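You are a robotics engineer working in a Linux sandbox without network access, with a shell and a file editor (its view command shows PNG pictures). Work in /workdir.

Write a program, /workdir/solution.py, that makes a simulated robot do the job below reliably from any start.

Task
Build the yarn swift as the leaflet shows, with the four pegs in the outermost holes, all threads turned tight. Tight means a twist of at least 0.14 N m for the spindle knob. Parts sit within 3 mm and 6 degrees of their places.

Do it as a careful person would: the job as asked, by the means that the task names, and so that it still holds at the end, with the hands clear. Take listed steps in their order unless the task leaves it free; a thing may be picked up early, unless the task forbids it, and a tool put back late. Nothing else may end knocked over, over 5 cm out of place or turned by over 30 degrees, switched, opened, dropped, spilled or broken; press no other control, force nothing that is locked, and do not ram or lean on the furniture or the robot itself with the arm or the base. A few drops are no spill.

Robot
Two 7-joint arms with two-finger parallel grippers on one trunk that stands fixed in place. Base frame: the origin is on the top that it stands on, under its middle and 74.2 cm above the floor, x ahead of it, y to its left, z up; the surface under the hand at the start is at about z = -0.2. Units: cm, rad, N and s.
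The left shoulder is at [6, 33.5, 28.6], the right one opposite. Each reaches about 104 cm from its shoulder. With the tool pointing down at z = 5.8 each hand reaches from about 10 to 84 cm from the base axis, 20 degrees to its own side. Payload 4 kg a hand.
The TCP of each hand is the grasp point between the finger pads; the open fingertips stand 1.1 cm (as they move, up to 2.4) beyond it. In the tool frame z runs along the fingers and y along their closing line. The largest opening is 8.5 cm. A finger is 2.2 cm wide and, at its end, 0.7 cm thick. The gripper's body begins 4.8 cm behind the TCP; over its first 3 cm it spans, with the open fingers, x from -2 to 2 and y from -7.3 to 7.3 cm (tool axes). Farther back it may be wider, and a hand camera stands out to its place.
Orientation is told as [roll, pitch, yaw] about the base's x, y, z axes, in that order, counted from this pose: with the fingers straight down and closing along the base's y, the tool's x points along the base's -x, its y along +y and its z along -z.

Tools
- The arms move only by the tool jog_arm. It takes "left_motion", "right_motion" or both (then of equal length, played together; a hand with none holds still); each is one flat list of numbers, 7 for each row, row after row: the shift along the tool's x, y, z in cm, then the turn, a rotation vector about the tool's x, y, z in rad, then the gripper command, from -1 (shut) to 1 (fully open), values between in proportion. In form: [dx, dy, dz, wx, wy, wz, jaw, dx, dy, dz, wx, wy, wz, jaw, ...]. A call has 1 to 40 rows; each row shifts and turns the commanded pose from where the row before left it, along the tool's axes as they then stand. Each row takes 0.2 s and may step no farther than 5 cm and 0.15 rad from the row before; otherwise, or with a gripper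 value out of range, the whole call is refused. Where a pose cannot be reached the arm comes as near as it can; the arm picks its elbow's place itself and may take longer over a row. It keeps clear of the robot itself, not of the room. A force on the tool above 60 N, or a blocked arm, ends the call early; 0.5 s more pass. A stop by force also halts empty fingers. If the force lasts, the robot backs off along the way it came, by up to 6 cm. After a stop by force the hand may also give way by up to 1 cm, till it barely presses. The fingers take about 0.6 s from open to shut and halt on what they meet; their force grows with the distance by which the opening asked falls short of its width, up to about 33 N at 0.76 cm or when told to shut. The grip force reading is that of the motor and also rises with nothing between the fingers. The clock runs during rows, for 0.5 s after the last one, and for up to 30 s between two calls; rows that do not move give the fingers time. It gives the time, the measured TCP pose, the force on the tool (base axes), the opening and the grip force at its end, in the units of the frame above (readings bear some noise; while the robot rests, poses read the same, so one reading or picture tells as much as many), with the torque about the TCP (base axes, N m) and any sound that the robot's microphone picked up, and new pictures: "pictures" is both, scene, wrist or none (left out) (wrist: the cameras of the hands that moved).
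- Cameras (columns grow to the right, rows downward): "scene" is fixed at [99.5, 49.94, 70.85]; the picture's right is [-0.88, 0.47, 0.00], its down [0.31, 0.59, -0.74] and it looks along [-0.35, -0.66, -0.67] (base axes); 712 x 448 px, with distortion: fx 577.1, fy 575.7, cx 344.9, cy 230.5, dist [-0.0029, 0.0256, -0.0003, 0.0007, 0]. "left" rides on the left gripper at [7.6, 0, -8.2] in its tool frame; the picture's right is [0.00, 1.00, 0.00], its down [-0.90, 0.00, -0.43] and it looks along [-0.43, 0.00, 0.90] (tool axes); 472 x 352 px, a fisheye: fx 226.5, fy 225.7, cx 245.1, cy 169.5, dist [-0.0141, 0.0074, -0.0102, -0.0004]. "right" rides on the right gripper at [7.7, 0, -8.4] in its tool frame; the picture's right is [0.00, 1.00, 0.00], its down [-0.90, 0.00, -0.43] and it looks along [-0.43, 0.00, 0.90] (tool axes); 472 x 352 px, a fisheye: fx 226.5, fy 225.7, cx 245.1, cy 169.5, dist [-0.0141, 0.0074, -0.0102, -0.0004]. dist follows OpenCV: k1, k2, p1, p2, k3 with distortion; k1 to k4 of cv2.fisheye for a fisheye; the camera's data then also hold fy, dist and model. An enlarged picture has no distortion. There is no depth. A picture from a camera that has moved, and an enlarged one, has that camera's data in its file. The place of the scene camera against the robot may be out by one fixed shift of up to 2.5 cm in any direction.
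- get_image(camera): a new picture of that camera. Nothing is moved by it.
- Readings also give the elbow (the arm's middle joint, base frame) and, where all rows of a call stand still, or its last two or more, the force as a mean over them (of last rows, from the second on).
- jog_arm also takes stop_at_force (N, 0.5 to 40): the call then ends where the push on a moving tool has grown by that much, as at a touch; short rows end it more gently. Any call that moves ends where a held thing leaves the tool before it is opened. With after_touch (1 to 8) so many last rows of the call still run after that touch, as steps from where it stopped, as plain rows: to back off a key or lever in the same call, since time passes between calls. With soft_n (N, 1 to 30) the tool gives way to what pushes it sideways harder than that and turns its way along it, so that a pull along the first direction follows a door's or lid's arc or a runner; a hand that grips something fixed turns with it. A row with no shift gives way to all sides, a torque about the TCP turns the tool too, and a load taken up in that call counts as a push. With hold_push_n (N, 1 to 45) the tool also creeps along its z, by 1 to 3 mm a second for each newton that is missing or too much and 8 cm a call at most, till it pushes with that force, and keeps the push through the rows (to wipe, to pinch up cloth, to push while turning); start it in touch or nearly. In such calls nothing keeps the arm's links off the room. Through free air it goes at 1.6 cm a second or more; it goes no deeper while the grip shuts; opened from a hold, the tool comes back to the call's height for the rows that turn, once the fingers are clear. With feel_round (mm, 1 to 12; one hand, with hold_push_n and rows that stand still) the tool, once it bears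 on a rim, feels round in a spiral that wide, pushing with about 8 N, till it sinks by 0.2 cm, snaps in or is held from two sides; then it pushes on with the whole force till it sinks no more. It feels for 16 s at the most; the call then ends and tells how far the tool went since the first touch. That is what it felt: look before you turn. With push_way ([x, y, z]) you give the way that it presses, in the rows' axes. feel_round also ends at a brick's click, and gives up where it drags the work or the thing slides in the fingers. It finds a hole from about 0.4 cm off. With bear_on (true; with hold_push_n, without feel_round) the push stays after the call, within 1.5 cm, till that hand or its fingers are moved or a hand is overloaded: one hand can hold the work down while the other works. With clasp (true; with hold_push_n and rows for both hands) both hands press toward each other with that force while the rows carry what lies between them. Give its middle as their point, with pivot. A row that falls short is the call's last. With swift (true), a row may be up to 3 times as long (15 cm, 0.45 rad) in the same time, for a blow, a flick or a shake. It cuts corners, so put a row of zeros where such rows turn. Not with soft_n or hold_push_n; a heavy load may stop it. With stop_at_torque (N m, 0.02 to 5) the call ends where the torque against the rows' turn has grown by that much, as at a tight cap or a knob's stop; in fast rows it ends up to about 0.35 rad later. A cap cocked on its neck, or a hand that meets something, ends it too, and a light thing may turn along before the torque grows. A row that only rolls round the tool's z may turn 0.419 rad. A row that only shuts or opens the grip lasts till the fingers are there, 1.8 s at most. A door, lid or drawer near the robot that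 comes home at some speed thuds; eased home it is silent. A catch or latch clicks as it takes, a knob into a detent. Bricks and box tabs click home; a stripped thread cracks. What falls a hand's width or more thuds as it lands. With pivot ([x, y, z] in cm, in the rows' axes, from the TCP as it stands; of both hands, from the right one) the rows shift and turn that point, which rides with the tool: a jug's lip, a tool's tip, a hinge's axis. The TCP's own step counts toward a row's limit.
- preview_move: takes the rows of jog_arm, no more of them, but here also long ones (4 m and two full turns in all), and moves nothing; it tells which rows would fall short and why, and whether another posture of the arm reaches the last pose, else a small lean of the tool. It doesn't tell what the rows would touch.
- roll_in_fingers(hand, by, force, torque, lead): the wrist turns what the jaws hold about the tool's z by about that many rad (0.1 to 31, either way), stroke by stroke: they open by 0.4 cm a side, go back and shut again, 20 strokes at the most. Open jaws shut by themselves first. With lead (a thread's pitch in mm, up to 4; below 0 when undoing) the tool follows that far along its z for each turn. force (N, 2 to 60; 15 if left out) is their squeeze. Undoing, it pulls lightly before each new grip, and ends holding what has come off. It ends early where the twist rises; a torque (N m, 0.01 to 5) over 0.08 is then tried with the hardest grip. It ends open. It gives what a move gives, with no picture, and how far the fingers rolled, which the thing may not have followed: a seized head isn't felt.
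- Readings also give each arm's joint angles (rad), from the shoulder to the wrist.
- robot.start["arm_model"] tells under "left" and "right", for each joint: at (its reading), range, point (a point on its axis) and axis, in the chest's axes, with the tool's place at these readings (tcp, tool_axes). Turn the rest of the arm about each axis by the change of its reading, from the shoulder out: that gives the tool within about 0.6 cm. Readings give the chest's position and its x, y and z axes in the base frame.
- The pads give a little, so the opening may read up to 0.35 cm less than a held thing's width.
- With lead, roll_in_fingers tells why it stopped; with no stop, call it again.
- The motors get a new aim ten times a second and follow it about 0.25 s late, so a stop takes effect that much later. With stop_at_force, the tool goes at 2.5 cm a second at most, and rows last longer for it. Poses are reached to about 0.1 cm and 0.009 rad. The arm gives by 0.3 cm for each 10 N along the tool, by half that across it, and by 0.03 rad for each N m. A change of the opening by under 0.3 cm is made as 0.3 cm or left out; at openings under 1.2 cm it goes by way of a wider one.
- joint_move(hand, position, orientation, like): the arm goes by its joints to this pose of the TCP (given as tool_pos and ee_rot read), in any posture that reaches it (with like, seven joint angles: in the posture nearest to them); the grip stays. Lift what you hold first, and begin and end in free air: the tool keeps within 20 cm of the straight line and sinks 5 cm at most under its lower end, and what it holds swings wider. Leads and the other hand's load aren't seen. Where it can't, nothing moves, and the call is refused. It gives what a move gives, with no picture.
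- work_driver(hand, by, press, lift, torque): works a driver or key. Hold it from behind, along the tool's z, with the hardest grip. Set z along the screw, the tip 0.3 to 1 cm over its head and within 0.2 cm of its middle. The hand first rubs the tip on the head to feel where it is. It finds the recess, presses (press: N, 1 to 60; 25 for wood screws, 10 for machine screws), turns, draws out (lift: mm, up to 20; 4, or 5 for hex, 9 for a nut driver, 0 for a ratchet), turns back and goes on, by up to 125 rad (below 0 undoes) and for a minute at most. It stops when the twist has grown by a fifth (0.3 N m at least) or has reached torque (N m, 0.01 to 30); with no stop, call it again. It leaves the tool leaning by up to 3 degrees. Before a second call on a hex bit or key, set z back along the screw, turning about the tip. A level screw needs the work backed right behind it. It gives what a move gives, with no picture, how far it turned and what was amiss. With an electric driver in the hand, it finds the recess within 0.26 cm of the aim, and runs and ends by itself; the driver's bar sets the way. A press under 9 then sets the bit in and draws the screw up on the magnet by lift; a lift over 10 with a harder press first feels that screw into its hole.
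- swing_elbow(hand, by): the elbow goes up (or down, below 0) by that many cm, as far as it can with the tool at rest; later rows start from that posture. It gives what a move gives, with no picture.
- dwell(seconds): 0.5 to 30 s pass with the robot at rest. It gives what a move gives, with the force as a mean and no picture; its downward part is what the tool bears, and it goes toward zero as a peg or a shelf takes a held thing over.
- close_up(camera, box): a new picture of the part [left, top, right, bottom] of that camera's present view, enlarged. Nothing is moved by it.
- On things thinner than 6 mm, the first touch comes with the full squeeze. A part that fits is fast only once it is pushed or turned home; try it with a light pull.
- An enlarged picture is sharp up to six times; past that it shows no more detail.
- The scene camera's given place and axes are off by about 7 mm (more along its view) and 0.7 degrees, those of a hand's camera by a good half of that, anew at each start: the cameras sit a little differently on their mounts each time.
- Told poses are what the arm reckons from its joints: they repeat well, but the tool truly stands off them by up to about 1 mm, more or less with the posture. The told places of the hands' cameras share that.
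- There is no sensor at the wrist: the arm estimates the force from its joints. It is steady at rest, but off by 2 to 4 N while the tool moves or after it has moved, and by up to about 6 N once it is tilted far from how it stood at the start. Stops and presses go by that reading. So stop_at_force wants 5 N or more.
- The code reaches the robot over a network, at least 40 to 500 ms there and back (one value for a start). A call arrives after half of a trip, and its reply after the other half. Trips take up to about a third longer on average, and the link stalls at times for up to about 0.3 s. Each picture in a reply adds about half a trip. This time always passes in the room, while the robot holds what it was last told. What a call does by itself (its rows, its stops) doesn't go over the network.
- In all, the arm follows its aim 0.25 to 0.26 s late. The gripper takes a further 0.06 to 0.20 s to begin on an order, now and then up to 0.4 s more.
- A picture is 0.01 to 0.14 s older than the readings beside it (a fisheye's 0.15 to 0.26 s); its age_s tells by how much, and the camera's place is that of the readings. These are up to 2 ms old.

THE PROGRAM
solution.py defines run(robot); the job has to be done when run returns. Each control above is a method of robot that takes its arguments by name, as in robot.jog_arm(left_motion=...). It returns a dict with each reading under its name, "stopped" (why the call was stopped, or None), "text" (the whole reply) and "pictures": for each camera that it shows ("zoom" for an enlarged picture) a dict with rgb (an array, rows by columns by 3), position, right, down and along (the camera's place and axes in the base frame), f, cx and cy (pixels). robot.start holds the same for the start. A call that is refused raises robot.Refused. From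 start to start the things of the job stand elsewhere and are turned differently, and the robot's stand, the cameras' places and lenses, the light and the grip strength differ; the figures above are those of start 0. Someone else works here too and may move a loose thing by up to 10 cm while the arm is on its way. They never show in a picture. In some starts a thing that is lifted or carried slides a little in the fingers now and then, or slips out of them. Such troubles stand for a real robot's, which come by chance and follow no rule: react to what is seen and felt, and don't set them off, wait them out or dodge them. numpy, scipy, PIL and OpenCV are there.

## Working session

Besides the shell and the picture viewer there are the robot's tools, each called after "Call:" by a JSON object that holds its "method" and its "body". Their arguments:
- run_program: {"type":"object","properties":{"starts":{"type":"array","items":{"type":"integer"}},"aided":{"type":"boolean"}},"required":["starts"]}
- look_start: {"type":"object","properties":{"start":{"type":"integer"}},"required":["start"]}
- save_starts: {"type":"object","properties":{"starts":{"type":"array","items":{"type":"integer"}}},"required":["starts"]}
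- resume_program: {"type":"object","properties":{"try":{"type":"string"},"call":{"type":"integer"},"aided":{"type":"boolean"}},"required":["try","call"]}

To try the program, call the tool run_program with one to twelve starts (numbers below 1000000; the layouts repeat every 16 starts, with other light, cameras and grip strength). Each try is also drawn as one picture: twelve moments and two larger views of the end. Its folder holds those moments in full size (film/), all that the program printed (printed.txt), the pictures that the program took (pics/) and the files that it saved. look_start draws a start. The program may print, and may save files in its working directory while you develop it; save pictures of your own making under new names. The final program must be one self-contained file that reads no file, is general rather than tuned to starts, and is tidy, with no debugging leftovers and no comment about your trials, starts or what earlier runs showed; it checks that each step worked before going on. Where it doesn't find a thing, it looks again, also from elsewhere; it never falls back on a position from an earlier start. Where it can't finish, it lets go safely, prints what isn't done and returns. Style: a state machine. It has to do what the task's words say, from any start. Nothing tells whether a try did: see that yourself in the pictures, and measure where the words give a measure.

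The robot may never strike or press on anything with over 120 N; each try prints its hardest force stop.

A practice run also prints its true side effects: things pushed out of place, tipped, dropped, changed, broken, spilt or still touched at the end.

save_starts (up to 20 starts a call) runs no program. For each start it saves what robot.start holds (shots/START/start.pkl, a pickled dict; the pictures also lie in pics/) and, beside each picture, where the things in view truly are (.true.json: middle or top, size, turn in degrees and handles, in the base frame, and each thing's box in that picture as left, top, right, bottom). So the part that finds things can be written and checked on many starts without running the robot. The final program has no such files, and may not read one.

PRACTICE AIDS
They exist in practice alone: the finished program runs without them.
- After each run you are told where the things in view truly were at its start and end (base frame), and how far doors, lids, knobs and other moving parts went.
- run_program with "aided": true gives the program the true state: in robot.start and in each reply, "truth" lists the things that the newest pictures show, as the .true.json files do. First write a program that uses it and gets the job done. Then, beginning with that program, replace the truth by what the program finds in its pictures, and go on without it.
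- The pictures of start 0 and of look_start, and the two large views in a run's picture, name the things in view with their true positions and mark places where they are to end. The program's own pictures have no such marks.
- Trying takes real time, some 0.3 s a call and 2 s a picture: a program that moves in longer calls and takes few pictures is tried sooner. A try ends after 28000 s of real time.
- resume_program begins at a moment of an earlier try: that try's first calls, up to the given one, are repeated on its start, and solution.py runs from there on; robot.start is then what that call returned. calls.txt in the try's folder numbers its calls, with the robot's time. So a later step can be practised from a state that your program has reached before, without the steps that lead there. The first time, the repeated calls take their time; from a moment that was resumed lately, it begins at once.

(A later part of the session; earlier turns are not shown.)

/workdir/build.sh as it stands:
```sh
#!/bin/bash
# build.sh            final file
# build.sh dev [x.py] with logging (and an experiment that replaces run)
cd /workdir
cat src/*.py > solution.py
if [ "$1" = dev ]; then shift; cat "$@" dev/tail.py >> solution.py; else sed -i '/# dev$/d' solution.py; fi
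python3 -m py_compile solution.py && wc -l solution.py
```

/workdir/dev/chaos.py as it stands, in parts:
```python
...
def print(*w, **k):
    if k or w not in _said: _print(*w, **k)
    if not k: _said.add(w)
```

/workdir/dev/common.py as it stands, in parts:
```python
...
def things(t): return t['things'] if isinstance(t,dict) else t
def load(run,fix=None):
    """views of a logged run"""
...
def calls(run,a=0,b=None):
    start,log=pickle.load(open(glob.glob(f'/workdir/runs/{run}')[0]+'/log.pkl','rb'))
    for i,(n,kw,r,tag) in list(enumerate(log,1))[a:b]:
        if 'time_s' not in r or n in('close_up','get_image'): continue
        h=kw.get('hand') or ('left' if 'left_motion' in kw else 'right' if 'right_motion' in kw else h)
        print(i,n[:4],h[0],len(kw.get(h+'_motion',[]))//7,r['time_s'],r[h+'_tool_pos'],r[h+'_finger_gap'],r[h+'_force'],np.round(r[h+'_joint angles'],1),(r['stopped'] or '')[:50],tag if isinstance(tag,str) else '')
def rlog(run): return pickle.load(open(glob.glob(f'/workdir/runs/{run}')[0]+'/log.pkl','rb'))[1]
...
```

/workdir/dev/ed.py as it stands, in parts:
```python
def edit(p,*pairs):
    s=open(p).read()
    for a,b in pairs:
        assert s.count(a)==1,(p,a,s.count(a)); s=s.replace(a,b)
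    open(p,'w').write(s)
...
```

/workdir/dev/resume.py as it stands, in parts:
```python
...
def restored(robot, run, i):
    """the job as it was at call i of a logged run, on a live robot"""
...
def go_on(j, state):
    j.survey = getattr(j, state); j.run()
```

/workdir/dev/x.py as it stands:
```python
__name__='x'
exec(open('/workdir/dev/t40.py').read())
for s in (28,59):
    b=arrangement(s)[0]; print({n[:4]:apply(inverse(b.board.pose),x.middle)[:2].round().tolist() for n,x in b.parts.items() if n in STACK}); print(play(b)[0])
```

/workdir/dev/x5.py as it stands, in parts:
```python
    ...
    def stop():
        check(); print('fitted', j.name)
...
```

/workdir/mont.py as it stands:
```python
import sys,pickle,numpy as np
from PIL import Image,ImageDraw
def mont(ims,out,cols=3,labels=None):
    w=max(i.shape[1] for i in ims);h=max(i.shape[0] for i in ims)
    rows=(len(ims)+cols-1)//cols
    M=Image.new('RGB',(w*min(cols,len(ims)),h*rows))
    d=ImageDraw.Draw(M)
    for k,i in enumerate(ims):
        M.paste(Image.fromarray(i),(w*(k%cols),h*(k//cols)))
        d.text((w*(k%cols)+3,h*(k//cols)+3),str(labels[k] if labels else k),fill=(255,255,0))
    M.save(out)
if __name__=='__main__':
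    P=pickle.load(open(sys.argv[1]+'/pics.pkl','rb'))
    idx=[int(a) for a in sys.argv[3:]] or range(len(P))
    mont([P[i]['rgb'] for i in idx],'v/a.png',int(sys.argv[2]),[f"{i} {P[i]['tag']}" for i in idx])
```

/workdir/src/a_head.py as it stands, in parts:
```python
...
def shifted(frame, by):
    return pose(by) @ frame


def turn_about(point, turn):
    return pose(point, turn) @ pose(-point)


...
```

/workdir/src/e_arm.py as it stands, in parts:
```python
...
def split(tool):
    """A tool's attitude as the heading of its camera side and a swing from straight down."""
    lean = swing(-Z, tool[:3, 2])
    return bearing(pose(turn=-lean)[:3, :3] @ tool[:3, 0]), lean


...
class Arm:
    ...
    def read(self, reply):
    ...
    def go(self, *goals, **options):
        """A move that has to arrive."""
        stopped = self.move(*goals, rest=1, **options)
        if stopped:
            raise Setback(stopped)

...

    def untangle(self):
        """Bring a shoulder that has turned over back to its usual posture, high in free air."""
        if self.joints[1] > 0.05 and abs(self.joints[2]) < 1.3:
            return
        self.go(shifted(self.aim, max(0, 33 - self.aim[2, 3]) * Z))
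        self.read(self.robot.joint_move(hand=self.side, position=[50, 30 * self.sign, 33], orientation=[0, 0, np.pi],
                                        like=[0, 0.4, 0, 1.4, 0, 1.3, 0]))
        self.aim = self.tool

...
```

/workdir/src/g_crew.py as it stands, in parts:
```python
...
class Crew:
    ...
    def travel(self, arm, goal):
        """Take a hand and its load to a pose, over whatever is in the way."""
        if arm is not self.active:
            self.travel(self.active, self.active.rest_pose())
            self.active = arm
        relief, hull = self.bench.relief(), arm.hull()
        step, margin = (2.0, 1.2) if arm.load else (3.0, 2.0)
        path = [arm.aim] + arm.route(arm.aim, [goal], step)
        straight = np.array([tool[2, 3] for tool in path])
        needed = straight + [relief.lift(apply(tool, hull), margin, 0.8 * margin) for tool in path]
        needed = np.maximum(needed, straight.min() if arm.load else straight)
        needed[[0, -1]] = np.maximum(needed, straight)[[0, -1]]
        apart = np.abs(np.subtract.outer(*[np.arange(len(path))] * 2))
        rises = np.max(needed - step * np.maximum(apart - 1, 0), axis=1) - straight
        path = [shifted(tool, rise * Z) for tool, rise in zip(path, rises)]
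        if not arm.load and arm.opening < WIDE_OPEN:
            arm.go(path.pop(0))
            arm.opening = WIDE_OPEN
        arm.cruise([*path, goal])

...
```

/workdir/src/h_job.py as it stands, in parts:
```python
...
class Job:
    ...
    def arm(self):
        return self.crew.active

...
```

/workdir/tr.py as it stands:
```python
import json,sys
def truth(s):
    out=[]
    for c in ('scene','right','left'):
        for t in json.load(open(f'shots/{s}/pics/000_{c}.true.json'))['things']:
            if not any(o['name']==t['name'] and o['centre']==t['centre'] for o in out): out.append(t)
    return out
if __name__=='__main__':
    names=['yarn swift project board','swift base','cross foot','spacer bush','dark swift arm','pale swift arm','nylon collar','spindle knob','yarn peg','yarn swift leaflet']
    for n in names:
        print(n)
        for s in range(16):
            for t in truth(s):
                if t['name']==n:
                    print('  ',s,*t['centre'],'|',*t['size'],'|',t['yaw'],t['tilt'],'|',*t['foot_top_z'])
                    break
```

```bash
cd /workdir && cat src/a_head.py src/f_bench.py
```

```text
"""Build the yarn swift of the leaflet.

Order: cross foot, spacer bush, dark arm, pale arm, collar, knob, four pegs.

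The hand cameras are calibrated on the board's felt. Parts are found in views from
above and measured by fitting their edges, both where they lie and in the fingers.
Lengths are in cm, angles in rad; a pose is a 4 x 4 matrix in the base frame.
"""
from collections import Counter
from contextlib import suppress
from copy import copy
from dataclasses import dataclass
from functools import cached_property, lru_cache
from itertools import combinations, product

import cv2
import numpy as np
from numpy.linalg import inv as inverse
from scipy import fft
from scipy.optimize import least_squares
from scipy.spatial.transform import Rotation


class Setback(Exception):
    """A step did not work out."""


def note(*words): print(*words, file=open('notes.txt', 'a'))  # dev
# ---------------------------------------------------------------- geometry

X, Y, Z = np.eye(3)


def pose(place=(0, 0, 0), turn=(0, 0, 0)):
    """A pose from a place and a rotation vector or matrix."""
    out = np.eye(4)
    out[:3, :3] = turn if np.ndim(turn) == 2 else cv2.Rodrigues(np.array(turn, float))[0]
    out[:3, 3] = place
    return out


def apply(frame, points):
    return points @ frame[:3, :3].T + frame[:3, 3]


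def shifted(frame, by):
    return pose(by) @ frame


def turn_about(point, turn):
    return pose(point, turn) @ pose(-point)


def rotvec(frame):
    return Rotation.from_matrix(frame[:3, :3]).as_rotvec()


def norm(v):
    return np.sqrt(v @ v if v.ndim == 1 else np.einsum("...i,...i", v, v))


def unit(v):
    return v / (norm(v)[..., None] + 1e-12)


def compass(angle):
    return np.stack([np.cos(angle), np.sin(angle), np.zeros_like(angle)], -1)


def bearing(v):
    return np.arctan2(v[1], v[0])


def wrap(angle, period=2 * np.pi):
    return (angle + period / 2) % period - period / 2


def swing(a, b):
    """The shortest rotation vector that takes direction a to direction b."""
    axis = a[[1, 2, 0]] * b[[2, 0, 1]] - a[[2, 0, 1]] * b[[1, 2, 0]]
    return unit(axis) * np.arctan2(norm(axis), a @ b)


def tilt(frame):
    return np.arccos(np.clip(frame[2, 2], -1, 1))


def at_height(place, z):
    return np.array([place[0], place[1], z], float)


def tool_pose(place, heading, lean=0.0):
    """The camera side faces `heading`; the fingers lean that way from straight down."""
    ahead = compass(heading)
    x = np.cos(lean) * ahead + np.sin(lean) * Z
    z = np.sin(lean) * ahead - np.cos(lean) * Z
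    return pose(place, np.column_stack([x, np.cross(z, x), z]))


# ---------------------------------------------------------------- the bench

# The leaflet: height of each part's seat on the spindle (at scale 1) and its turn against the base.
STACK = {"cross foot": (0.0, np.pi / 2), "bush": (2.0, 0), "dark arm": (4.8, np.pi / 4),
         "pale arm": (4.8, 3 * np.pi / 4), "collar": (6.8, 0), "knob": (8.0, 0)}
PEGS = ("peg 1", "peg 2", "peg 3", "peg 4")
ARMS = ("dark arm", "pale arm")
ROOM = (4.0, 2.4, 1.2)
ROOM_TO_TURN_OVER = ROOM + (11.0,)


def kind_of(name):
    return "peg" if name in PEGS else name


class Relief:
    """Heights of all that is on the board.

    Slopes stand for the leaflet behind it and for things beyond its ends; `spare` sets them back.
    """

    CELL = 0.2
    CORNER = np.array([-80, -50])

    def __init__(self, board, bodies, spare=(0, 0)):
        self.frame, self.widened = inverse(board.pose), {}
        x, y = np.meshgrid(*[np.arange(low, -low, self.CELL, dtype=np.float32) for low in self.CORNER])
        behind = np.sign(self.frame[1, 3]) * y - board.shape.half[1] - 2.5 - spare[1]
        beyond = np.abs(x) - board.shape.half[0] - 6 - spare[0]
        self.heights = np.float32(np.maximum(np.clip(2.3 * behind, 0, 29), np.clip(beyond, 0, 15)) - 0.9)
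        skins = [apply(self.frame, solid.skin) for body in bodies for solid in body.solids()]
        for skin in sorted(skins, key=lambda points: points[:, 2].max()):
            cv2.fillConvexPoly(self.heights, cv2.convexHull(self.cells(skin)), skin[:, 2].max())

    def cells(self, points):
        cells = np.round((points[:, :2] - self.CORNER) / self.CELL).astype(np.int32)
        return np.clip(cells, 0, np.int32(self.heights.shape[::-1]) - 1)

    def lift(self, points, beside, above):
        """How far the points must rise to be that far beside or above everything."""
        if beside not in self.widened:
            size = 2 * round(beside / self.CELL) + 1
            self.widened[beside] = cv2.dilate(self.heights, cv2.getStructuringElement(cv2.MORPH_ELLIPSE, (size, size)))
        points = apply(self.frame, points)
        cols, rows = self.cells(points).T
        return np.max(self.widened[beside][rows, cols] + above - points[:, 2])


class Bench:
    """What is known of the board and the parts. `fitted` names those that are built in."""

    def __init__(self, board, scale):
        self.board, self.scale, self.kit = board, scale, kit(scale)
        self.table = Body(Block(scale, 200, 200, -20, -1), board.pose)
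        self.parts, self.fitted = {}, ["base"]

    @property
    def axis(self):
        return self.parts["base"].place

    @property
    def cross(self):
        """The fitted parts that turn round the spindle."""
        return [name for name in self.fitted if name in ARMS + PEGS]

    def without(self, *names):
        return [self.board] + [body for name, body in self.parts.items() if name not in names]

    def around(self, name):
        """What may hide or bear a part, and doesn't move with it."""
        return [self.table] + self.without(name, *(self.fitted if name in self.fitted else ()))

    def relief(self, name=None):
        """The relief, if need be without a part. Where that lies off the board, the table is clear."""
        if name not in self.parts:
            return Relief(self.board, self.without())
        frame = inverse(self.board.pose)
        x, y, _ = apply(frame, self.parts[name].middle)
        out = np.array([abs(x), y * np.sign(frame[1, 3])]) - self.board.shape.half[:2]
        return Relief(self.board, self.without(name), np.maximum(out + 2, 0))

    def ground_under(self, points):
        """The points of the table, the felt or the rack that lie under these."""
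        local = apply(inverse(self.board.pose), points)
        local[..., 2] = -self.scale
        for block in self.board.shape.bodies:
            over = np.all(np.abs(local - block.middle)[..., :2] < block.shape.half[:2], axis=-1)
            local[..., 2] = np.where(over, block.shape.top, local[..., 2])
        return apply(self.board.pose, local)

    def ground(self, name, middle, *half_size):
        """A grid of the points on which a part may rest."""
        seat = self.scale * STACK[name][0] if name in self.cross[:2] else 0
        return self.ground_under(grid(pose(middle, self.board.pose[:3, :3]), *half_size, 0.25)) + seat * Z

    def is_rack(self, name, body):
        """Whether what looks like a part is only the rack, which bears nothing but pegs."""
        return name not in PEGS and self.ground_under(body.middle)[2] > self.board.place[2] + 1

    def settled(self, body):
        """A part that seems nearly level is level, and one nearly on the ground is on it."""
        up = body.pose[:3, 2]
        if abs(up[2]) < 0.99:
            return body
        body = body.turned(swing(up, np.sign(up[2]) * Z))
        sink = self.ground_under(body.middle)[2] - body.skin[:, 2].min()
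        return body.at(shifted(body.pose, sink * (abs(sink) < 0.6) * Z))

    def joined(self, names):
        return Body(Group(*[self.parts[name] for name in names]), pose())

    def displace(self, names, motion):
        for name in names:
            self.parts[name] = self.parts[name].at(motion @ self.parts[name].pose)

    def with_cross_turned(self, angle):
        bench = copy(self)
        bench.parts = dict(self.parts)
        bench.displace(self.cross, turn_about(self.axis, angle * Z))
        return bench

    def turn_home(self):
        """The angle by which the cross has to turn to stand as in the leaflet."""
        return wrap(rotvec(self.as_in_leaflet("dark arm").pose @ inverse(self.parts["dark arm"].pose))[2], np.pi)

    def under_cross(self, name):
        cross = Relief(self.board, [self.parts[part] for part in self.cross], (99, 99))
        return cross.lift(self.parts[name].skin, 1.0, 0) > 2.5

    def way_into_open(self, name):
        """The direction away from what a part lies against, and out from between the feet or onto the felt."""
        body, ways = self.parts[name], compass(np.arange(16) * np.pi / 8)
        relief = Relief(self.board, self.without(name, *self.cross), (99, 99))
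        blocked = [sum(relief.lift(body.skin + far * way, 0, 0) > 0.5 for far in (0.5, 1, 1.5, 2, 3)) for way in ways]
        outward, inward = at_height(body.middle - self.axis, 0), at_height(self.board.place - body.middle, 0)
        between_feet = norm(outward) < self.kit["cross foot"].half[0]
        return unit((20 * unit(outward) if between_feet else unit(inward)) - blocked @ ways)

    def host(self, name, seat):
        """What a part's seat belongs to: an arm for a peg, else the swift as far as it is built."""
        if name in PEGS:
            return self.joined([min(ARMS, key=lambda arm: self.parts[arm].distance(seat[None, :3, 3])[0])])
        return self.joined([other for other in self.fitted if other != name])

    def rack_places(self):
        return [self.board.pose @ pose(self.scale * np.array([37.25, y, 2])) for y in (10.5, 3.5, -3.5, -10.5)]

    def seats(self, name):
        """The poses in which a part may be fitted; of the pegs' holes, the farthest from the rack first."""
        if name in PEGS:
            holes = [self.parts[arm].pose @ pose(self.scale * np.array([x, 0, 2])) for arm in ARMS for x in (18, -18)]
            taken = [self.parts[peg].place for peg in PEGS if peg in self.fitted and peg != name]
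            holes = [hole for hole in holes if all(norm(hole[:3, 3] - place) > 8 for place in taken)]
            return sorted(holes, key=lambda hole: hole[:3, 3] @ self.board.pose[:3, 0])
        if name == "pale arm":
            return [self.parts["dark arm"].pose @ pose(turn=np.pi / 2 * Z)]
        return [self.as_in_leaflet(name).pose]

    def as_in_leaflet(self, name):
        height, turn = STACK[name]
        return Body(self.kit[name], self.parts["base"].pose @ pose(self.scale * height * Z, turn * Z))

    def in_the_way(self, name):
        """Loose parts that lie where this one goes, or so near that they could not be gripped afterwards."""
        if not isinstance(self.kit[kind_of(name)], Bar):
            return []
        seated = self.as_in_leaflet(name)
        relief, room = Relief(self.board, [seated], (99, 99)), 3.4 + 0.7 * STACK[name][0]
        return [other for other in STACK if other != name and other not in self.fitted and
                max(relief.lift(self.parts[other].skin, 2.2, 0) * (name == "cross foot"),
                    relief.lift(self.parts[other].place[None], room, 0)) > 1]

    def lay_bys(self, name):
        """Poses on free felt between the arms: first upright, then lying in various directions."""
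        shape, board = self.kit[kind_of(name)], self.board
        spots = grid(board.pose, *(board.shape.half[:2] - (10, 3.5)), 1).reshape(-1, 3)
        spots = spots[np.argsort(norm(spots - (board.place[0] - 2, 0, 0)))]
        yaws = np.arange(0, 2 * np.pi, np.pi / 4) + bearing(board.pose[:3, 0])
        if isinstance(shape, Bar):
            attitudes = [(0, yaw) for yaw in yaws[:4]]
        else:
            attitudes = [(0, 0)] * (name not in PEGS) + [(np.pi / 2, yaw) for yaw in yaws]
        swift = [self.as_in_leaflet(bar) for bar in ("cross foot",) + ARMS * (name in ("collar", "knob"))]
        relief, later = self.relief(name), Relief(board, swift, (99, 99))

        def first_free(spots):
            for (roll, yaw), room in product(attitudes, ROOM_TO_TURN_OVER if name == "knob" else ROOM):
                body = resting(shape, pose(turn=yaw * Z)[:3, :3] @ pose(turn=roll * X)[:3, :3])
                skin = body.skin
                for spot in spots:
                    if relief.lift(skin + spot, room, 0) < 0.1 and later.lift(skin + spot, 2.2 * len(swift), 0) < 0.1:
                        yield shifted(body.pose, spot)
                        break

        beyond_cross = spots[norm(spots - self.axis) > 23] if name == "pale arm" else ()
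        return list(first_free(beyond_cross)) or list(first_free(spots))


# ---------------------------------------------------------------- planning

LEANS = (0.0, 0.15, 0.35, 0.55, 0.8, -0.3, -0.55, -0.8, 1.0, -1.0, 1.3, -1.3, 1.57, -1.57, 2.35, -2.35)
SIDESTEP = 4.0
BEST_LEAN = {"collar": 0.15, "knob": 0.0}


@dataclass
class Plan:
    """The tool poses at which to pick a part and to put it, in its final place or aside."""
    cost: float
    arm: Arm
    pick: np.ndarray
    put: np.ndarray
    opening: float
    final: bool = False


def grip_width(shape, across=Y):
    if isinstance(shape, Bar):
        return 2 * shape.half[np.argmax(np.abs(across))]
    return 2 * (shape.radius - shape.distance(np.array([shape.radius * X + shape.top / 2 * Z]))[0])


def pinches(name, shape, final):
    """Where a part may be taken, the best place first."""
    if isinstance(shape, Bar):
        return [shape.middle - offset * X for offset in (0.0, 3.9, 6.0, 9.0)[final:]]
    return [share * shape.top * Z for share in ((0.38, 0.5, 0.65) if name in PEGS else (0.5,))]


@lru_cache(maxsize=None)
def grips(name, shape, final):
    """Tool poses in a part's frame, with their costs, in series from deep to shallow."""
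    leans, shifts = ((0.0,), (0.0,)) if final and name == "knob" else (LEANS, (0.0, 0.5, -0.5))
    places, width, found = pinches(name, shape, final), grip_width(shape), []

    def spares_head(grip):
        """Pads or knuckles that pinch a peg's head can't hold its neck."""
        head = apply(inverse(grip), 0.885 * shape.top * Z)
        return abs(head[0]) > 1.75 and apply(grip, hand_skin(width)[0])[:, 2].max() < 0.8 * shape.top

    for lean, place, shift in product(leans, places, shifts):
        cost = 2 * abs(lean - BEST_LEAN.get(kind_of(name), 0.35)) + 0.4 * (norm(place - places[0]) + abs(shift))
        series = [(cost + 3 * (0.8 - depth) ** 2, tool_pose(place, 0, lean) @ pose((shift, 0, depth - fingertip(width))))
                  for depth in np.arange(0.8, -0.35, -0.1)]
        found.append([(cost, grip) for cost, grip in series if name not in PEGS or spares_head(grip)])
    return sorted(filter(None, found), key=lambda series: series[0][0])


def symmetries(name, shape):
    """The turns that leave a part as it was."""
    spins = [pose(turn=2 * np.pi * k * Z) for k in np.linspace(0, 1, 2 if isinstance(shape, Bar) else 24, False)]
    if name in ("bush", "collar"):
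        spins += [pose(shape.top * Z, np.pi * X) @ spin for spin in spins]
    return spins


def leeway(final):
    """The room to move that the arm needs round a pose: it looks at a final place from either side."""
    return SIDESTEP if final else 1.0


def crowding(relief, tool, width):
    """The cost of having the hand at a pose, and the opening that there is room for."""
    fingers, _ = hand_skin(width)
    if relief.lift(apply(tool, fingers), 0.2, 0.24) < 0:
        for cost, play, beside in ((0.0, 1.6, 1.0), (0.4, 1.6, 0.4), (1.5, 0.7, 0.2)):
            fingers, rest = (apply(tool, points) for points in hand_skin(width + play))
            if relief.lift(fingers, beside, 0.24) < 0 and relief.lift(rest, 1.2, 0.9) < 0:
                return cost, width + play
    return np.inf, None


def best_stance(arm, frames, grip, relief, width, leeway=0.0):
    """Of a part's like poses, the one that suits a grip best: cost, that pose's number, opening."""
    best = np.inf, None, None
    for number, frame in enumerate(frames):
        tool = frame @ grip
        if tool[2, 2] < -0.5:
            cost = arm.strain(tool, leeway) + 2 * abs(tool[2, 1]) + 0.5 * (1 + tool[2, 2])
            if cost < best[0]:
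                extra, opening = crowding(relief, tool, width)
                if cost + extra < best[0]:
                    best = cost + extra, number, opening
    return best


def cheapest(plans):
    return min((plan for plan in plans if plan and plan.cost < np.inf), key=lambda plan: plan.cost, default=None)


def plan_move(arms, relief, name, body, goals, final):
    """The best way to bring a part to one of the goals in one grip, or None."""
    turns, width, plans = symmetries(name, body.shape), grip_width(body.shape), []
    starts, ends = [body.pose @ turn for turn in turns], [goal @ turn for goal in goals for turn in turns]

    def attempt(arm, cost, grip):
        pick_cost, pick, opening = best_stance(arm, starts, grip, relief, width)
        put_cost, put, room = best_stance(arm, ends * (pick is not None), grip, relief, width, leeway(final))
        if put is None:
            return None
        return Plan(cost + pick_cost + put_cost, arm, starts[pick] @ grip, ends[put] @ grip, min(opening, room), final)

    for series, arm in product(grips(name, body.shape, final), arms):
        if any(plan.cost < series[0][0] for plan in plans):
            break
        if attempt(arm, *series[-1]):
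            plans.append(next(filter(None, (attempt(arm, *grip) for grip in series))))
    return cheapest(plans)


def overturned(body):
    """Whether it is a bar on its side or back."""
    return isinstance(body.shape, Bar) and tilt(body.pose) > 0.9


def second_grip(shape):
    """The tool pose, in a bar's frame, at which one hand takes it from the other."""
    return tool_pose(shape.middle - 5 * X + (fingertip(grip_width(shape)) - 0.6) * Z, 0)


def plan_hand_over(arms, relief, name, body, goals):
    """A plan to hold an overturned bar out, with its top towards a hand that can take it to one of the goals."""
    shape, hand, plans = body.shape, np.vstack(hand_skin(WIDE_OPEN)), []
    starts, second = [body.pose @ turn for turn in symmetries(name, shape)], second_grip(shape)
    ends = [goal @ turn for goal in goals for turn in symmetries(name, shape)]
    onward = {arm: min(9, best_stance(arm, ends, second, relief, grip_width(shape), SIDESTEP)[0]) for arm in arms}
    for (giver, taker), angle, lean, depth in product((arms, arms[::-1]), (np.pi / 2, np.pi), LEANS[:6], (0.6, 0.2, -0.2)):
        roll = -giver.sign * angle * X
        grip = turn_about(shape.middle, roll) @ tool_pose(shape.middle + 5 * X, 0, lean)
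        width = grip_width(shape, grip[:3, 1])
        grip = grip @ pose((depth - fingertip(width)) * Z)
        cost, pick, opening = best_stance(giver, starts, grip, relief, width)
        other_hand = apply(inverse(grip) @ second, hand)
        if pick is None or any(box_distance(other_hand, *box).min() < 2 for box in hand_boxes(WIDE_OPEN)):
            continue
        hull = np.vstack([shape.skin, apply(grip, hand), apply(second, hand)])
        for ahead in (45, 50, 55, 60):
            held = pose(ahead * X, -roll / 2)
            held = shifted(held, max(22, relief.lift(apply(held, hull), 4.0, 4.0)) * Z)
            effort = giver.strain(held @ grip, 4.0) + taker.strain(held @ second, 4.0) + onward[taker] + held[2, 3] / 5
            plans.append(Plan(cost + abs(lean) - depth + effort, giver, starts[pick] @ grip, held @ grip, opening))
    return cheapest(plans)


def plan_for(arms, bench, name, due):
    """A plan to fit a part or, where it isn't due or one grip won't do, to lay it down better. Else None."""
    if bench.under_cross(name):
        return None
    body, relief = bench.parts[name], bench.relief(name)
    seats = bench.seats(name)[:1] if due else [bench.as_in_leaflet(name).pose]
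    if overturned(body):
        return plan_hand_over(arms, relief, name, body, seats * due + bench.lay_bys(name))

    def plan(start, goals, final=False):
        return plan_move(arms, relief, name, body.at(start), goals, final)

    def by_lay_by(turns):
        lay_bys, options = bench.lay_bys(name), []
        upright = [lay_by for lay_by in lay_bys if tilt(lay_by) < 0.1]
        for lay_by in lay_bys:
            if options and tilt(lay_by) > 0.1 and upright:
                break
            onward = plan(lay_by, seats, True) or tilt(lay_by) > 0.1 and plan(lay_by, upright)
            for turn in turns if onward else ():
                found = plan(body.turned(turn).pose, [shifted(lay_by, norm(turn) * body.shape.half[1] * Z)])
                if found:
                    found.cost += onward.cost + 3 * norm(turn) ** 0.3
                    options.append(found)
        return cheapest(options)

    # A part at the end of the arms' reach is gripped as if it leaned less away from them, or even
    # towards them; it settles when let go.
    up, slanting = body.pose[:3, 2], 0.1 < tilt(body.pose) < 0.7
    straighter = [share * swing(up, Z) for share in ((0, 0.5, 0.75, 1.0) if slanting else (0,))]
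    nearer = [swing(up, unit(Z - lean * X)) for lean in (0.06, 0.12, 0.2, 0.3) if tilt(body.pose) + lean < 0.48]
    return due and plan(body.pose, seats, True) or by_lay_by(straighter) or nearer and by_lay_by(nearer) or None


def plan_turn(arms, bench, angle):
    """A plan to turn the cross by one of its arms, if that is worth it and nothing is in its way."""
    if not bench.cross or abs(angle) < 0.06:
        return None
    turns = [turn_about(bench.axis, share * angle * Z) for share in np.linspace(0, 1, 31)]
    skin, loose, plans = bench.joined(bench.cross).skin, bench.without(*bench.fitted), []
    room = [distance_to(loose, apply(turn, skin)).min() for turn in turns]
    if min(room) < min(room[0], 0.4):
        return None
    for name in bench.cross[:2]:
        bar, width = bench.parts[name], grip_width(bench.kit[name])
        before, after = bench.relief(name), bench.with_cross_turned(angle).relief(name)
        for arm, offset, heading in product(arms, (9, -9), (0, np.pi)):
            pick = bar.pose @ tool_pose(bar.shape.middle + offset * X + (fingertip(width) - 0.5) * Z, heading)
            (pick_cost, opening), (put_cost, _) = crowding(before, pick, width), crowding(after, turns[-1] @ pick, width)
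            strain = sum(arm.strain(turn @ pick, leeway(False)) for turn in turns[::15])
            plans.append(Plan(pick_cost + put_cost + strain, arm, pick, turns[-1] @ pick, opening))
    return cheapest(plans)


def plan_drag(arms, bench, name):
    """A plan to roll or draw a part a little into the open, with the shut fingers on top of it."""
    body, relief, way, plans = bench.parts[name], bench.relief(name), bench.way_into_open(name), []
    edges = body.edges(body.middle + 30 * Z)[:, :3]
    to_end = body.shape.half.max() * body.pose[:3, np.argmax(body.shape.half)]
    for arm, end, angle in product(arms, (0, 1, -1), np.arange(8) * np.pi / 4):
        top = edges[np.argmax(edges[:, 2] - 0.05 * norm(edges - body.middle - end * to_end))]
        place = top + 0.5 * unit(at_height(body.middle - top, 0)) + (fingertip(0) + 0.5) * Z
        pick = tool_pose(place, bearing(way) + angle)
        put = shifted(pick, 2 * way)
        cost = sum(arm.strain(tool) + crowding(relief, tool, 0)[0] for tool in (pick, put))
        plans.append(Plan(cost + abs(end) + 4 * abs(np.sin(angle)), arm, pick, put, 0))
    return cheapest(plans)
```

```bash
cd /workdir && cat > dev/e10.py <<'E'
exec(open('/workdir/dev/ed.py').read())
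edit('src/e_arm.py',
('''    def untangle(self):
        """Bring a shoulder that has turned over back to its usual posture, high in free air."""
        if self.joints[1] > 0.05 and abs(self.joints[2]) < 1.3:
            return
        self.go(shifted(self.aim, max(0, 33 - self.aim[2, 3]) * Z))
''','''    def wrist_flipped(self):
        """Whether the wrist has turned over, as it can when it passes close to straight, or is at its stop."""
        return self.joints[5] < min(0, abs(self.joints[4]) - 2.2) or abs(self.roll) > 3

    def untangle(self):
        """Bring a shoulder or wrist that has turned over back to its usual posture, high in free air."""
        if self.joints[1] > 0.05 and abs(self.joints[2]) < 1.3 and not self.wrist_flipped():
            return
        unwound = turn_about(self.aim[:3, 3], (np.clip(self.roll, -2.5, 2.5) - self.roll) * Z) @ self.aim
        self.go(unwound, shifted(unwound, max(0, 33 - unwound[2, 3]) * Z))
'''))
edit('src/g_crew.py',
('''            self.active = arm
        relief, hull''','''            self.active = arm
        if arm.wrist_flipped():
            arm.untangle()
        relief, hull'''))
E
cat dev/ed.py; python3 dev/e10.py; cat dev/resume.py dev/res.sh
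```

```text
def edit(p,*pairs):
    s=open(p).read()
    for a,b in pairs:
        assert s.count(a)==1,(p,a,s.count(a)); s=s.replace(a,b)
    open(p,'w').write(s)
def between(p,a,b,new):
    s=open(p).read(); i=s.index(a); j=s.index(b,i) if b else len(s); open(p,'w').write(s[:i]+new+s[j:])


import pickle
def restored(robot, run, i):
    """the job as it was at call i of a logged run, on a live robot"""
    d = '/workdir/runs/' + run
    start, log = pickle.load(open(d + '/log.pkl', 'rb')); S = pickle.load(open(d + '/snap.pkl', 'rb')); del log
    s = S[max(k for k in S if k <= i)][1]; now = robot.start; robot.start = start; j = Job(robot)
    b = j.bench = j.crew.bench = Bench(Body(kit(s['scale'])['board'], s['board']), s['scale'])
    b.parts = {n: Body(b.kit[kind_of(n)], p) for n, p in s['parts'].items()}; b.fitted = list(s['fitted']); A = {a.side: a for a in j.crew.arms}
    for h in A:
        vars(A[h]).update(s['arms'][h])
        if h + '_tool_pos' in now: A[h].read(now); A[h].aim = A[h].tool
    j.crew.active = A[s['active']]; j.name, j.goal, j.drift = s['name'], s['goal'], s['drift']
    if s['plan']: j.plan = Plan(**dict(s['plan'], arm=A[s['plan']['arm']]))
    if s['load'] is not None: j.arm.load = Body(b.kit[kind_of(j.name)], s['load'])
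    return j
def go_on(j, state):
    j.survey = getattr(j, state); j.run()
#!/bin/bash
# dev/res.sh RUN CALL STATE [extra.py]: build a solution.py that goes on from there
cd /workdir; printf "\ndef run(robot):\n    go_on(restored(robot, '$1', $2), '$3')\n" > dev/x1.py; shift 3; ./build.sh dev dev/resume.py dev/x1.py "$@"
```

```bash
cd /workdir && grep -n "wrist_flipped" src/*.py && cat > dev/x1.py <<'E'

def run(robot):
    stuck = robot.start['time_s'] > 1470
    go_on(restored(robot, '055_start421', 660 if stuck else 633), 'recover' if stuck else 'check')
E
./build.sh dev dev/resume.py dev/x1.py
```

```text
src/e_arm.py:148:    def wrist_flipped(self):
src/e_arm.py:154:        if self.joints[1] > 0.05 and abs(self.joints[2]) < 1.3 and not self.wrist_flipped():
src/g_crew.py:45:        if arm.wrist_flipped():
2165 solution.py
```

Call:
{"method": "resume_program", "body": {"try": "055_start421", "call": 660, "aided": true}}

```text
start 421: the program ran to its end; ended at 1536 s after 23 calls; force stops 0; side effects: none; picture: runs/056_start421/film.png
truly, at the start (base frame, cm): cross foot middle [69.6, -15.5, 1.4], turned 90.0 degrees; spacer bush middle [70.4, 7.1, 1.8], turned -141.0 degrees; dark swift arm middle [54.5, -10.1, 1.4], turned 90.0 degrees; pale swift arm middle [47.2, -10.1, 1.4], turned 90.0 degrees; nylon collar middle [64.2, 1.9, 0.9], turned -111.0 degrees; yarn peg middle [69.2, 45.6, 6.3], turned 90.0 degrees; yarn peg middle [62.4, 45.6, 6.3], turned 90.0 degrees; yarn peg middle [55.6, 45.6, 6.3], turned 90.0 degrees; yarn peg middle [48.7, 45.6, 6.3], turned 90.0 degrees; spindle knob middle [74.4, -1.9, 1.5], turned 146.0 degrees; yarn swift leaflet middle [23.0, -2.9, 12.8], turned 79.0 degrees; swift base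 middle [58.9, 24.0, 4.9], turned 90.0 degrees; yarn swift project board middle [58.9, 9.3, 0.9], turned 90.0 degrees; duster middle [41.4, 65.3, 0.9], its own corners [[47.2, 63.3, 0.7], [46.6, 71.4, -0.5], [33.3, 58.8, -0.5], [38.5, 51.6, -0.3]], 32% lying open
truly, at the end (base frame, cm): cross foot middle [59.1, 23.9, 1.4], turned 0.0 degrees; spacer bush middle [59.0, 23.9, 3.7], turned 146.0 degrees; dark swift arm middle [59.1, 24.0, 6.1], turned 135.0 degrees; pale swift arm middle [59.1, 24.0, 6.0], turned -134.0 degrees; nylon collar middle [59.1, 24.0, 7.5], turned -94.0 degrees; yarn peg middle [46.7, 36.5, 10.9], turned 45.0 degrees; yarn peg middle [71.4, 11.5, 10.9], turned 89.0 degrees; yarn peg middle [71.3, 36.5, 10.9], turned -167.0 degrees; yarn peg middle [46.8, 11.4, 10.9], turned 46.0 degrees; spindle knob middle [59.1, 23.9, 9.3], turned 146.0 degrees; purple band t-shirt middle [40.2, -50.1, 3.8], its own corners (two of the hem, then the upper outer ends) [[53.3, -50.2, -0.1], [39.5, -52.6, -0.4], [50.6, -37.9, -0.5], [48.2, -56.6, -0.5]], the middle of its top edge [27.4, -47.2, -0.1], 13% lying open; duster middle [41.4, 65.3, 0.9], its own corners [[47.2, 63.3, 0.7], [46.6, 71.4, -0.5], [33.3, 58.8, -0.5], [38.5, 51.6, -0.3]], 32% lying open; swift base middle [59.1, 23.9, 4.9], turned 91.0 degrees
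The swift is built.
real 44 cpu 8 calls 23 from 8064
```

Call:
{"method": "resume_program", "body": {"try": "055_start421", "call": 633, "aided": true}}

```text
start 421: the program ran to its end; ended at 1503 s after 28 calls; force stops 0; side effects: none; picture: runs/057_start421/film.png
truly, at the start (base frame, cm): cross foot middle [69.6, -15.5, 1.4], turned 90.0 degrees; spacer bush middle [70.4, 7.1, 1.8], turned -141.0 degrees; dark swift arm middle [54.5, -10.1, 1.4], turned 90.0 degrees; pale swift arm middle [47.2, -10.1, 1.4], turned 90.0 degrees; nylon collar middle [64.2, 1.9, 0.9], turned -111.0 degrees; yarn peg middle [69.2, 45.6, 6.3], turned 90.0 degrees; yarn peg middle [62.4, 45.6, 6.3], turned 90.0 degrees; yarn peg middle [55.6, 45.6, 6.3], turned 90.0 degrees; yarn peg middle [48.7, 45.6, 6.3], turned 90.0 degrees; spindle knob middle [74.4, -1.9, 1.5], turned 146.0 degrees; yarn swift leaflet middle [23.0, -2.9, 12.8], turned 79.0 degrees; swift base middle [58.9, 24.0, 4.9], turned 90.0 degrees; yarn swift project board middle [58.9, 9.3, 0.9], turned 90.0 degrees; duster middle [41.4, 65.3, 0.9], its own corners [[47.2, 63.3, 0.7], [46.6, 71.4, -0.5], [33.3, 58.8, -0.5], [38.5, 51.6, -0.3]], 32% lying open
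truly, at the end (base frame, cm): cross foot middle [59.1, 23.9, 1.4], turned 0.0 degrees; spacer bush middle [59.0, 23.9, 3.7], turned 146.0 degrees; dark swift arm middle [59.1, 24.0, 6.1], turned 135.0 degrees; pale swift arm middle [59.1, 24.0, 6.0], turned -134.0 degrees; nylon collar middle [59.1, 24.0, 7.5], turned -94.0 degrees; yarn peg middle [46.7, 36.5, 10.9], turned 45.0 degrees; yarn peg middle [71.4, 11.5, 10.9], turned 89.0 degrees; yarn peg middle [71.3, 36.5, 10.9], turned -167.0 degrees; yarn peg middle [46.8, 11.4, 10.9], turned 46.0 degrees; spindle knob middle [59.1, 23.9, 9.3], turned 146.0 degrees; purple band t-shirt middle [40.2, -50.1, 3.8], its own corners (two of the hem, then the upper outer ends) [[53.3, -50.2, -0.1], [39.5, -52.6, -0.4], [50.6, -37.9, -0.5], [48.2, -56.6, -0.5]], the middle of its top edge [27.4, -47.2, -0.1], 13% lying open; duster middle [41.4, 65.3, 0.9], its own corners [[47.2, 63.3, 0.7], [46.6, 71.4, -0.5], [33.3, 58.8, -0.5], [38.5, 51.6, -0.3]], 32% lying open; swift base middle [59.1, 23.9, 4.9], turned 91.0 degrees
The swift is built.
real 46 cpu 9 calls 28 from 9638
```

```bash
cd /workdir && cat > dev/t70.py <<'E'
exec(open('/workdir/dev/common.py').read())
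calls('057_start421',0,10)
J=pickle.load(open('dev/joints.pkl','rb'))
for run,L in J.items():
    for h in('left','right'):
        hit=[(i,t) for i,(n,r,t) in enumerate(L,1) if h+'_joint angles' in r and (r[h+'_joint angles'][5]<min(0,abs(r[h+'_joint angles'][4])-2.2) or abs(r[h+'_joint angles'][6])>3)]
        if hit: print(run,h,len(hit),hit[:2])
import glob
for f in sorted(glob.glob('shots/*/start.pkl'))[:40]:
    s=pickle.load(open(f,'rb')); print(f.split('/')[1],np.round(s['left_joint angles'],1),np.round(s['right_joint angles'],1))
E
python3 dev/t70.py | cut -c1-150; grep -c SETBACK runs/057_start421/notes.txt
```

```text
1 jog_ l 4 1443.2 [69.54, 37.04, 20.62] 3.0 [-4.3, -1.2, 0.6] [-0.2  0.5  0.   1.9  1.6 -0.4 -1.2]  check peg 2
2 jog_ l 10 1446.3 [66.49, 39.64, 20.25] 8.51 [-2.7, 0.6, 0.3] [ 0.6  0.8  1.2  1.5  2.3 -1.  -3. ]  check peg 2
4 jog_ l 9 1449.1 [66.51, 39.65, 33.03] 8.51 [-2.5, -0.4, -0.2] [ 0.4  0.6  1.1  1.3  2.4 -1.3 -2.6]  check peg 2
5 join l 0 1462.2 [50.0, 30.02, 32.98] 8.51 [-1.8, 0.7, -0.3] [ 0.1  0.3  0.   1.4 -0.   1.4 -0.1]  check peg 2
6 jog_ l 12 1465.3 [71.76, 31.07, 20.36] 8.51 [-3.3, 0.0, 0.2] [ 0.2  0.7  0.2  1.2  0.1  0.9 -0.7]  check peg 2
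8 jog_ l 9 1468.3 [55.51, 28.14, 18.88] 8.51 [-2.5, 0.4, 0.4] [ 0.3  0.4  0.2  1.9  0.2  0.6 -0.7]  choose peg 2
10 jog_ l 7 1470.5 [58.87, 18.63, 18.79] 8.51 [-2.5, -0.1, 1.1] [ 0.5  0.5  0.2  1.7  0.2  0.7 -0.8]  choose peg 2
035_start69 left 1 [(2, 'survey board')]
048_start69 left 1 [(2, '')]
055_start421 left 32 [(635, 'check peg 2'), (637, 'check peg 2')]
0 [-0.   0.4 -0.7  1.6  0.2  1.3  2.5] [-0.3  0.5 -0.8  1.5  0.4  1.3  2.5]
1 [-0.1  0.2 -0.6  1.6  0.1  1.4  2.6] [ 0.1  0.3 -0.6  1.4  0.2  1.5  2.5]
10 [-0.5  0.6 -1.3  1.4  0.5  1.5  2.5] [-0.   0.3 -0.7  1.5  0.2  1.4  2.5]
1000 [-0.7  0.6 -1.3  1.6  0.6  1.4  2.5] [-0.1  0.3 -0.7  1.5  0.2  1.3  2.5]
1001 [-0.4  0.4 -1.1  1.6  0.3  1.4  2.4] [-0.3  0.3 -1.   1.6  0.3  1.4  2.5]
1002 [-0.6  0.6 -1.3  1.5  0.6  1.5  2.4] [-0.3  0.5 -0.9  1.5  0.4  1.3  2.5]
1003 [-0.7  0.3 -1.2  1.7  0.3  1.4  2.6] [-0.1  0.3 -0.7  1.5  0.2  1.4  2.5]
1004 [ 0.7  0.4  1.2  1.6 -0.4  1.4 -2.6] [-0.1  0.5  0.6  1.5 -0.3  1.3 -2.4]
1005 [-0.7  0.6 -1.3  1.4  0.6  1.6  2.6] [-0.   0.3 -0.7  1.5  0.2  1.4  2.5]
1006 [-0.   0.3 -0.7  1.5  0.2  1.4  2.5] [-0.4  0.4 -0.9  1.4  0.3  1.4  2.6]
1007 [-0.4  0.3 -0.7  1.6  0.2  1.2  2.8] [ 0.8  0.3  0.1  1.6 -0.   1.3  2.4]
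1008 [ 0.   0.3 -0.6  1.4  0.2  1.5  2.5] [-0.2  0.4 -0.9  1.7  0.3  1.2  2.4]
1009 [-0.6  0.5 -1.2  1.4  0.5  1.6  2.5] [ 0.1  0.4 -0.6  1.6  0.2  1.2  2.4]
1010 [-0.7  0.7 -1.3  1.6  0.6  1.4  2.5] [ 0.6  0.3 -0.1  1.4  0.   1.4  2.4]
1011 [-0.6  0.6 -1.4  1.5  0.6  1.5  2.4] [ 0.2  0.4 -0.5  1.4  0.2  1.4  2.5]
1012 [ 2.1 -0.5  1.6  1.6  0.5  1.5  2.6] [ 0.1  0.4 -0.6  1.6  0.2  1.3  2.4]
1013 [ 0.6  0.4  1.1  1.6 -0.3  1.4 -2.6] [ 0.6  0.3 -0.2  1.5  0.   1.4  2.4]
1014 [-0.1  0.3 -0.7  1.7  0.2  1.2  2.5] [-0.3  0.3 -0.9  1.6  0.3  1.4  2.5]
1015 [ 0.   0.4 -0.7  1.6  0.3  1.3  2.4] [-0.8  0.7 -1.5  1.7  0.7  1.4  2.3]
1016 [-0.3  0.3 -0.9  1.5  0.3  1.5  2.5] [-0.4  0.6 -1.1  1.4  0.5  1.4  2.5]
1017 [-0.   0.3 -0.6  1.6  0.2  1.3  2.5] [-0.4  0.3 -1.   1.6  0.3  1.4  2.5]
1018 [-0.1  0.4 -0.7  1.6  0.2  1.3  2.5] [-0.1  0.3 -0.7  1.6  0.2  1.3  2.5]
1019 [-0.7  0.3 -1.3  1.7  0.3  1.4  2.5] [-0.6  0.4  0.2  1.4 -0.1  1.3 -2.4]
1020 [ 0.5  0.4  1.1  1.7 -0.4  1.2 -2.5] [ 0.2  0.5 -0.5  1.5  0.2  1.3  2.4]
1021 [ 0.5  0.6  1.   1.4 -0.5  1.4 -2.6] [ 0.1  0.4 -0.6  1.6  0.2  1.2  2.4]
1022 [ 0.   0.3 -0.5  1.6  0.2  1.3  2.6] [-0.3  0.3 -1.   1.5  0.3  1.4  2.5]
1023 [ 0.3  0.4  0.6  1.5 -0.3  1.3 -2.7] [ 0.1  0.4 -0.5  1.4  0.2  1.4  2.4]
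1024 [-0.2  0.5 -0.8  1.5  0.4  1.3  2.5] [-0.6  0.5 -1.3  1.4  0.5  1.6  2.5]
1025 [-0.5  0.4 -1.3  1.6  0.4  1.5  2.4] [-0.3  0.6 -0.9  1.5  0.4  1.3  2.5]
1026 [ 0.6  0.6  1.3  1.5 -0.5  1.4 -2.5] [ 0.5  0.2 -0.3  1.5  0.1  1.4  2.4]
1027 [ 0.7  0.6  1.3  1.6 -0.5  1.4 -2.5] [ 0.1  0.4 -0.6  1.5  0.2  1.3  2.4]
1028 [ 2.2 -0.8  1.4  1.6  0.7  1.7  2.3] [ 0.   0.4 -0.7  1.4  0.2  1.4  2.4]
1029 [ 0.6  0.3  1.   1.6 -0.3  1.3 -2.7] [ 0.4  0.5 -0.4  1.4  0.2  1.3  2.4]
1030 [-0.7  0.5 -1.3  1.5  0.5  1.5  2.5] [-0.2  0.3 -0.8  1.6  0.3  1.3  2.5]
1031 [-0.2  0.3 -0.7  1.6  0.2  1.3  2.5] [-0.6  0.6 -1.3  1.5  0.5  1.5  2.5]
1032 [-0.3  0.5 -0.9  1.5  0.4  1.4  2.5] [-0.   0.4 -0.7  1.5  0.2  1.4  2.5]
1033 [-0.2  0.2 -0.7  1.5  0.1  1.4  2.7] [-0.1  0.3 -0.7  1.4  0.2  1.5  2.5]
1034 [-0.3  0.2 -0.7  1.7  0.1  1.3  2.7] [-0.1  0.4 -0.7  1.6  0.2  1.3  2.5]
1035 [-0.8  0.6 -1.7  1.7  0.6  1.6  2.1] [-0.3  0.3 -0.9  1.6  0.2  1.4  2.5]
1036 [ 0.3  0.3  0.8  1.6 -0.2  1.4 -2.6] [ 0.5  0.5 -0.1  1.4  0.1  1.3  2.4]
0
```

```bash
cd /workdir && cat > dev/t72.py <<'E'
exec(open('/workdir/dev/common.py').read())
for run in ('055_start409','055_start411'):
    L=rlog(run); i0=[i for i,e in enumerate(L) if e[3]=='align peg 2'][0]
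    print(run)
    for i in range(i0-2,i0+16):
        n,kw,r,t=L[i]; P=[x['centre'] for x in things(r.get('truth') or []) if 'peg' in x['name']]
        print(i+1,n,t,r.get('time_s'),P)
E
python3 dev/t72.py | cut -c1-170
```

```text
055_start409
428 jog_arm grip peg 2 911.9 [[30.8, 26.5, 6.7], [25.9, 21.7, 6.7], [21.1, 16.8, 6.7], [56.5, 3.0, 11.4]]
429 jog_arm grip peg 2 913.7 [[30.8, 26.5, 6.7], [25.9, 21.7, 6.7], [21.1, 16.8, 8.9], [56.5, 3.0, 11.4]]
430 jog_arm align peg 2 918.2 [[30.8, 26.5, 6.7], [25.9, 21.7, 6.7], [47.3, 2.7, 14.4], [56.5, 3.0, 11.4]]
431 jog_arm align peg 2 919.2 [[30.8, 26.5, 6.7], [25.9, 21.7, 6.7], [49.5, 17.2, 1.8], [56.6, 3.0, 11.4]]
432 jog_arm align peg 2 920.5 [[30.8, 26.5, 6.7], [25.9, 21.7, 6.7], [64.8, 9.8, -72.7], [56.6, 3.0, 11.4]]
433 jog_arm align peg 2 922.0 [[30.8, 26.5, 6.7], [25.9, 21.7, 6.7], [64.8, 9.8, -72.7], [56.6, 3.0, 11.4]]
434 jog_arm recover peg 2 923.2 [[30.8, 26.5, 6.7], [25.9, 21.7, 6.7], [64.8, 9.8, -72.7], [56.6, 3.0, 11.4]]
435 jog_arm choose peg 2 924.4 [[30.8, 26.5, 6.7], [25.9, 21.7, 6.7], [64.8, 9.8, -72.7], [56.6, 3.0, 11.4]]
436 jog_arm choose peg 2 926.5 [[30.8, 26.5, 6.7], [25.9, 21.7, 6.7], [64.8, 9.8, -72.7], [56.6, 3.0, 11.4]]
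437 close_up choose peg 2 None [[30.8, 26.5, 6.7], [25.9, 21.7, 6.7], [64.8, 9.8, -72.7], [56.6, 3.0, 11.4]]
438 jog_arm choose peg 2 928.8 [[30.8, 26.5, 6.7], [25.9, 21.7, 6.7], [64.8, 9.8, -72.7], [56.6, 3.0, 11.4]]
439 close_up choose peg 2 None [[30.8, 26.5, 6.7], [25.9, 21.7, 6.7], [64.8, 9.8, -72.7], [56.6, 3.0, 11.4]]
440 jog_arm choose peg 2 936.0 [[30.8, 26.5, 6.7], [25.9, 21.7, 6.7], [64.8, 9.8, -72.7], [56.6, 3.0, 11.4]]
441 close_up choose peg 2 None [[30.8, 26.5, 6.7], [25.9, 21.7, 6.7], [64.8, 9.8, -72.7], [56.6, 3.0, 11.4]]
442 jog_arm choose peg 2 938.3 [[30.8, 26.5, 6.7], [25.9, 21.7, 6.7], [64.8, 9.8, -72.7], [56.6, 3.0, 11.4]]
443 close_up choose peg 2 None [[30.8, 26.5, 6.7], [25.9, 21.7, 6.7], [64.8, 9.8, -72.7], [56.6, 3.0, 11.4]]
444 jog_arm choose peg 2 944.6 [[30.8, 26.5, 6.7], [25.9, 21.7, 6.7], [64.8, 9.8, -72.7], [56.6, 3.0, 11.4]]
445 get_image choose peg 2 None [[30.8, 26.5, 6.7], [25.9, 21.7, 6.7], [64.8, 9.8, -72.7], [56.6, 3.0, 11.4]]
055_start411
405 jog_arm grip peg 2 882.8 [[62.9, 32.8, 6.0], [56.2, 32.1, 6.0], [49.5, 31.5, 6.0], [68.1, -0.9, 10.6]]
406 jog_arm grip peg 2 884.7 [[62.9, 32.8, 6.0], [56.2, 32.1, 6.0], [49.5, 31.5, 8.1], [68.1, -0.9, 10.6]]
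407 jog_arm align peg 2 886.8 [[62.9, 32.8, 6.0], [56.2, 32.1, 6.0], [52.9, 22.9, 9.1], [68.1, -0.9, 10.6]]
408 jog_arm align peg 2 888.9 [[62.9, 32.8, 6.0], [56.2, 32.1, 6.0], [56.9, 12.6, 17.0], [68.1, -0.9, 10.6]]
409 jog_arm align peg 2 890.9 [[62.9, 32.8, 6.0], [56.2, 32.1, 6.0], [60.3, 4.0, 13.4], [68.1, -0.9, 10.6]]
410 jog_arm align peg 2 892.2 [[62.9, 32.8, 6.0], [56.2, 32.1, 6.0], [68.0, 11.0, 2.7], [68.1, -0.9, 10.6]]
411 jog_arm align peg 2 893.6 [[62.9, 32.8, 6.0], [56.2, 32.1, 6.0], [73.4, 22.8, 0.0], [68.1, -0.9, 10.6]]
412 jog_arm align peg 2 894.9 [[62.9, 32.8, 6.0], [56.2, 32.1, 6.0], [86.9, 37.9, -73.8], [68.1, -0.9, 10.6]]
413 jog_arm recover peg 2 896.2 [[62.9, 32.8, 6.0], [56.2, 32.1, 6.0], [91.6, 42.8, -73.8], [68.1, -0.9, 10.6]]
414 jog_arm choose peg 2 897.3 [[62.9, 32.8, 6.0], [56.2, 32.1, 6.0], [91.7, 42.9, -73.8], [68.1, -0.9, 10.6]]
415 jog_arm choose peg 2 899.9 [[62.9, 32.8, 6.0], [56.2, 32.1, 6.0], [91.7, 42.9, -73.8], [68.1, -0.9, 10.6]]
416 close_up choose peg 2 None [[62.9, 32.8, 6.0], [56.2, 32.1, 6.0], [91.7, 42.9, -73.8], [68.1, -0.9, 10.6]]
417 jog_arm choose peg 2 902.3 [[62.9, 32.8, 6.0], [56.2, 32.1, 6.0], [91.7, 42.9, -73.8], [68.1, -0.9, 10.6]]
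418 close_up choose peg 2 None [[62.9, 32.8, 6.0], [56.2, 32.1, 6.0], [91.7, 42.9, -73.8], [68.1, -0.9, 10.6]]
419 jog_arm choose peg 2 909.9 [[62.9, 32.8, 6.0], [56.2, 32.1, 6.0], [91.7, 42.9, -73.8], [68.1, -0.9, 10.6]]
420 close_up choose peg 2 None [[62.9, 32.8, 6.0], [56.2, 32.1, 6.0], [91.7, 42.9, -73.8], [68.1, -0.9, 10.6]]
421 jog_arm choose peg 2 912.2 [[62.9, 32.8, 6.0], [56.2, 32.1, 6.0], [91.7, 42.9, -73.8], [68.1, -0.9, 10.6]]
422 close_up choose peg 2 None [[62.9, 32.8, 6.0], [56.2, 32.1, 6.0], [91.7, 42.9, -73.8], [68.1, -0.9, 10.6]]
```

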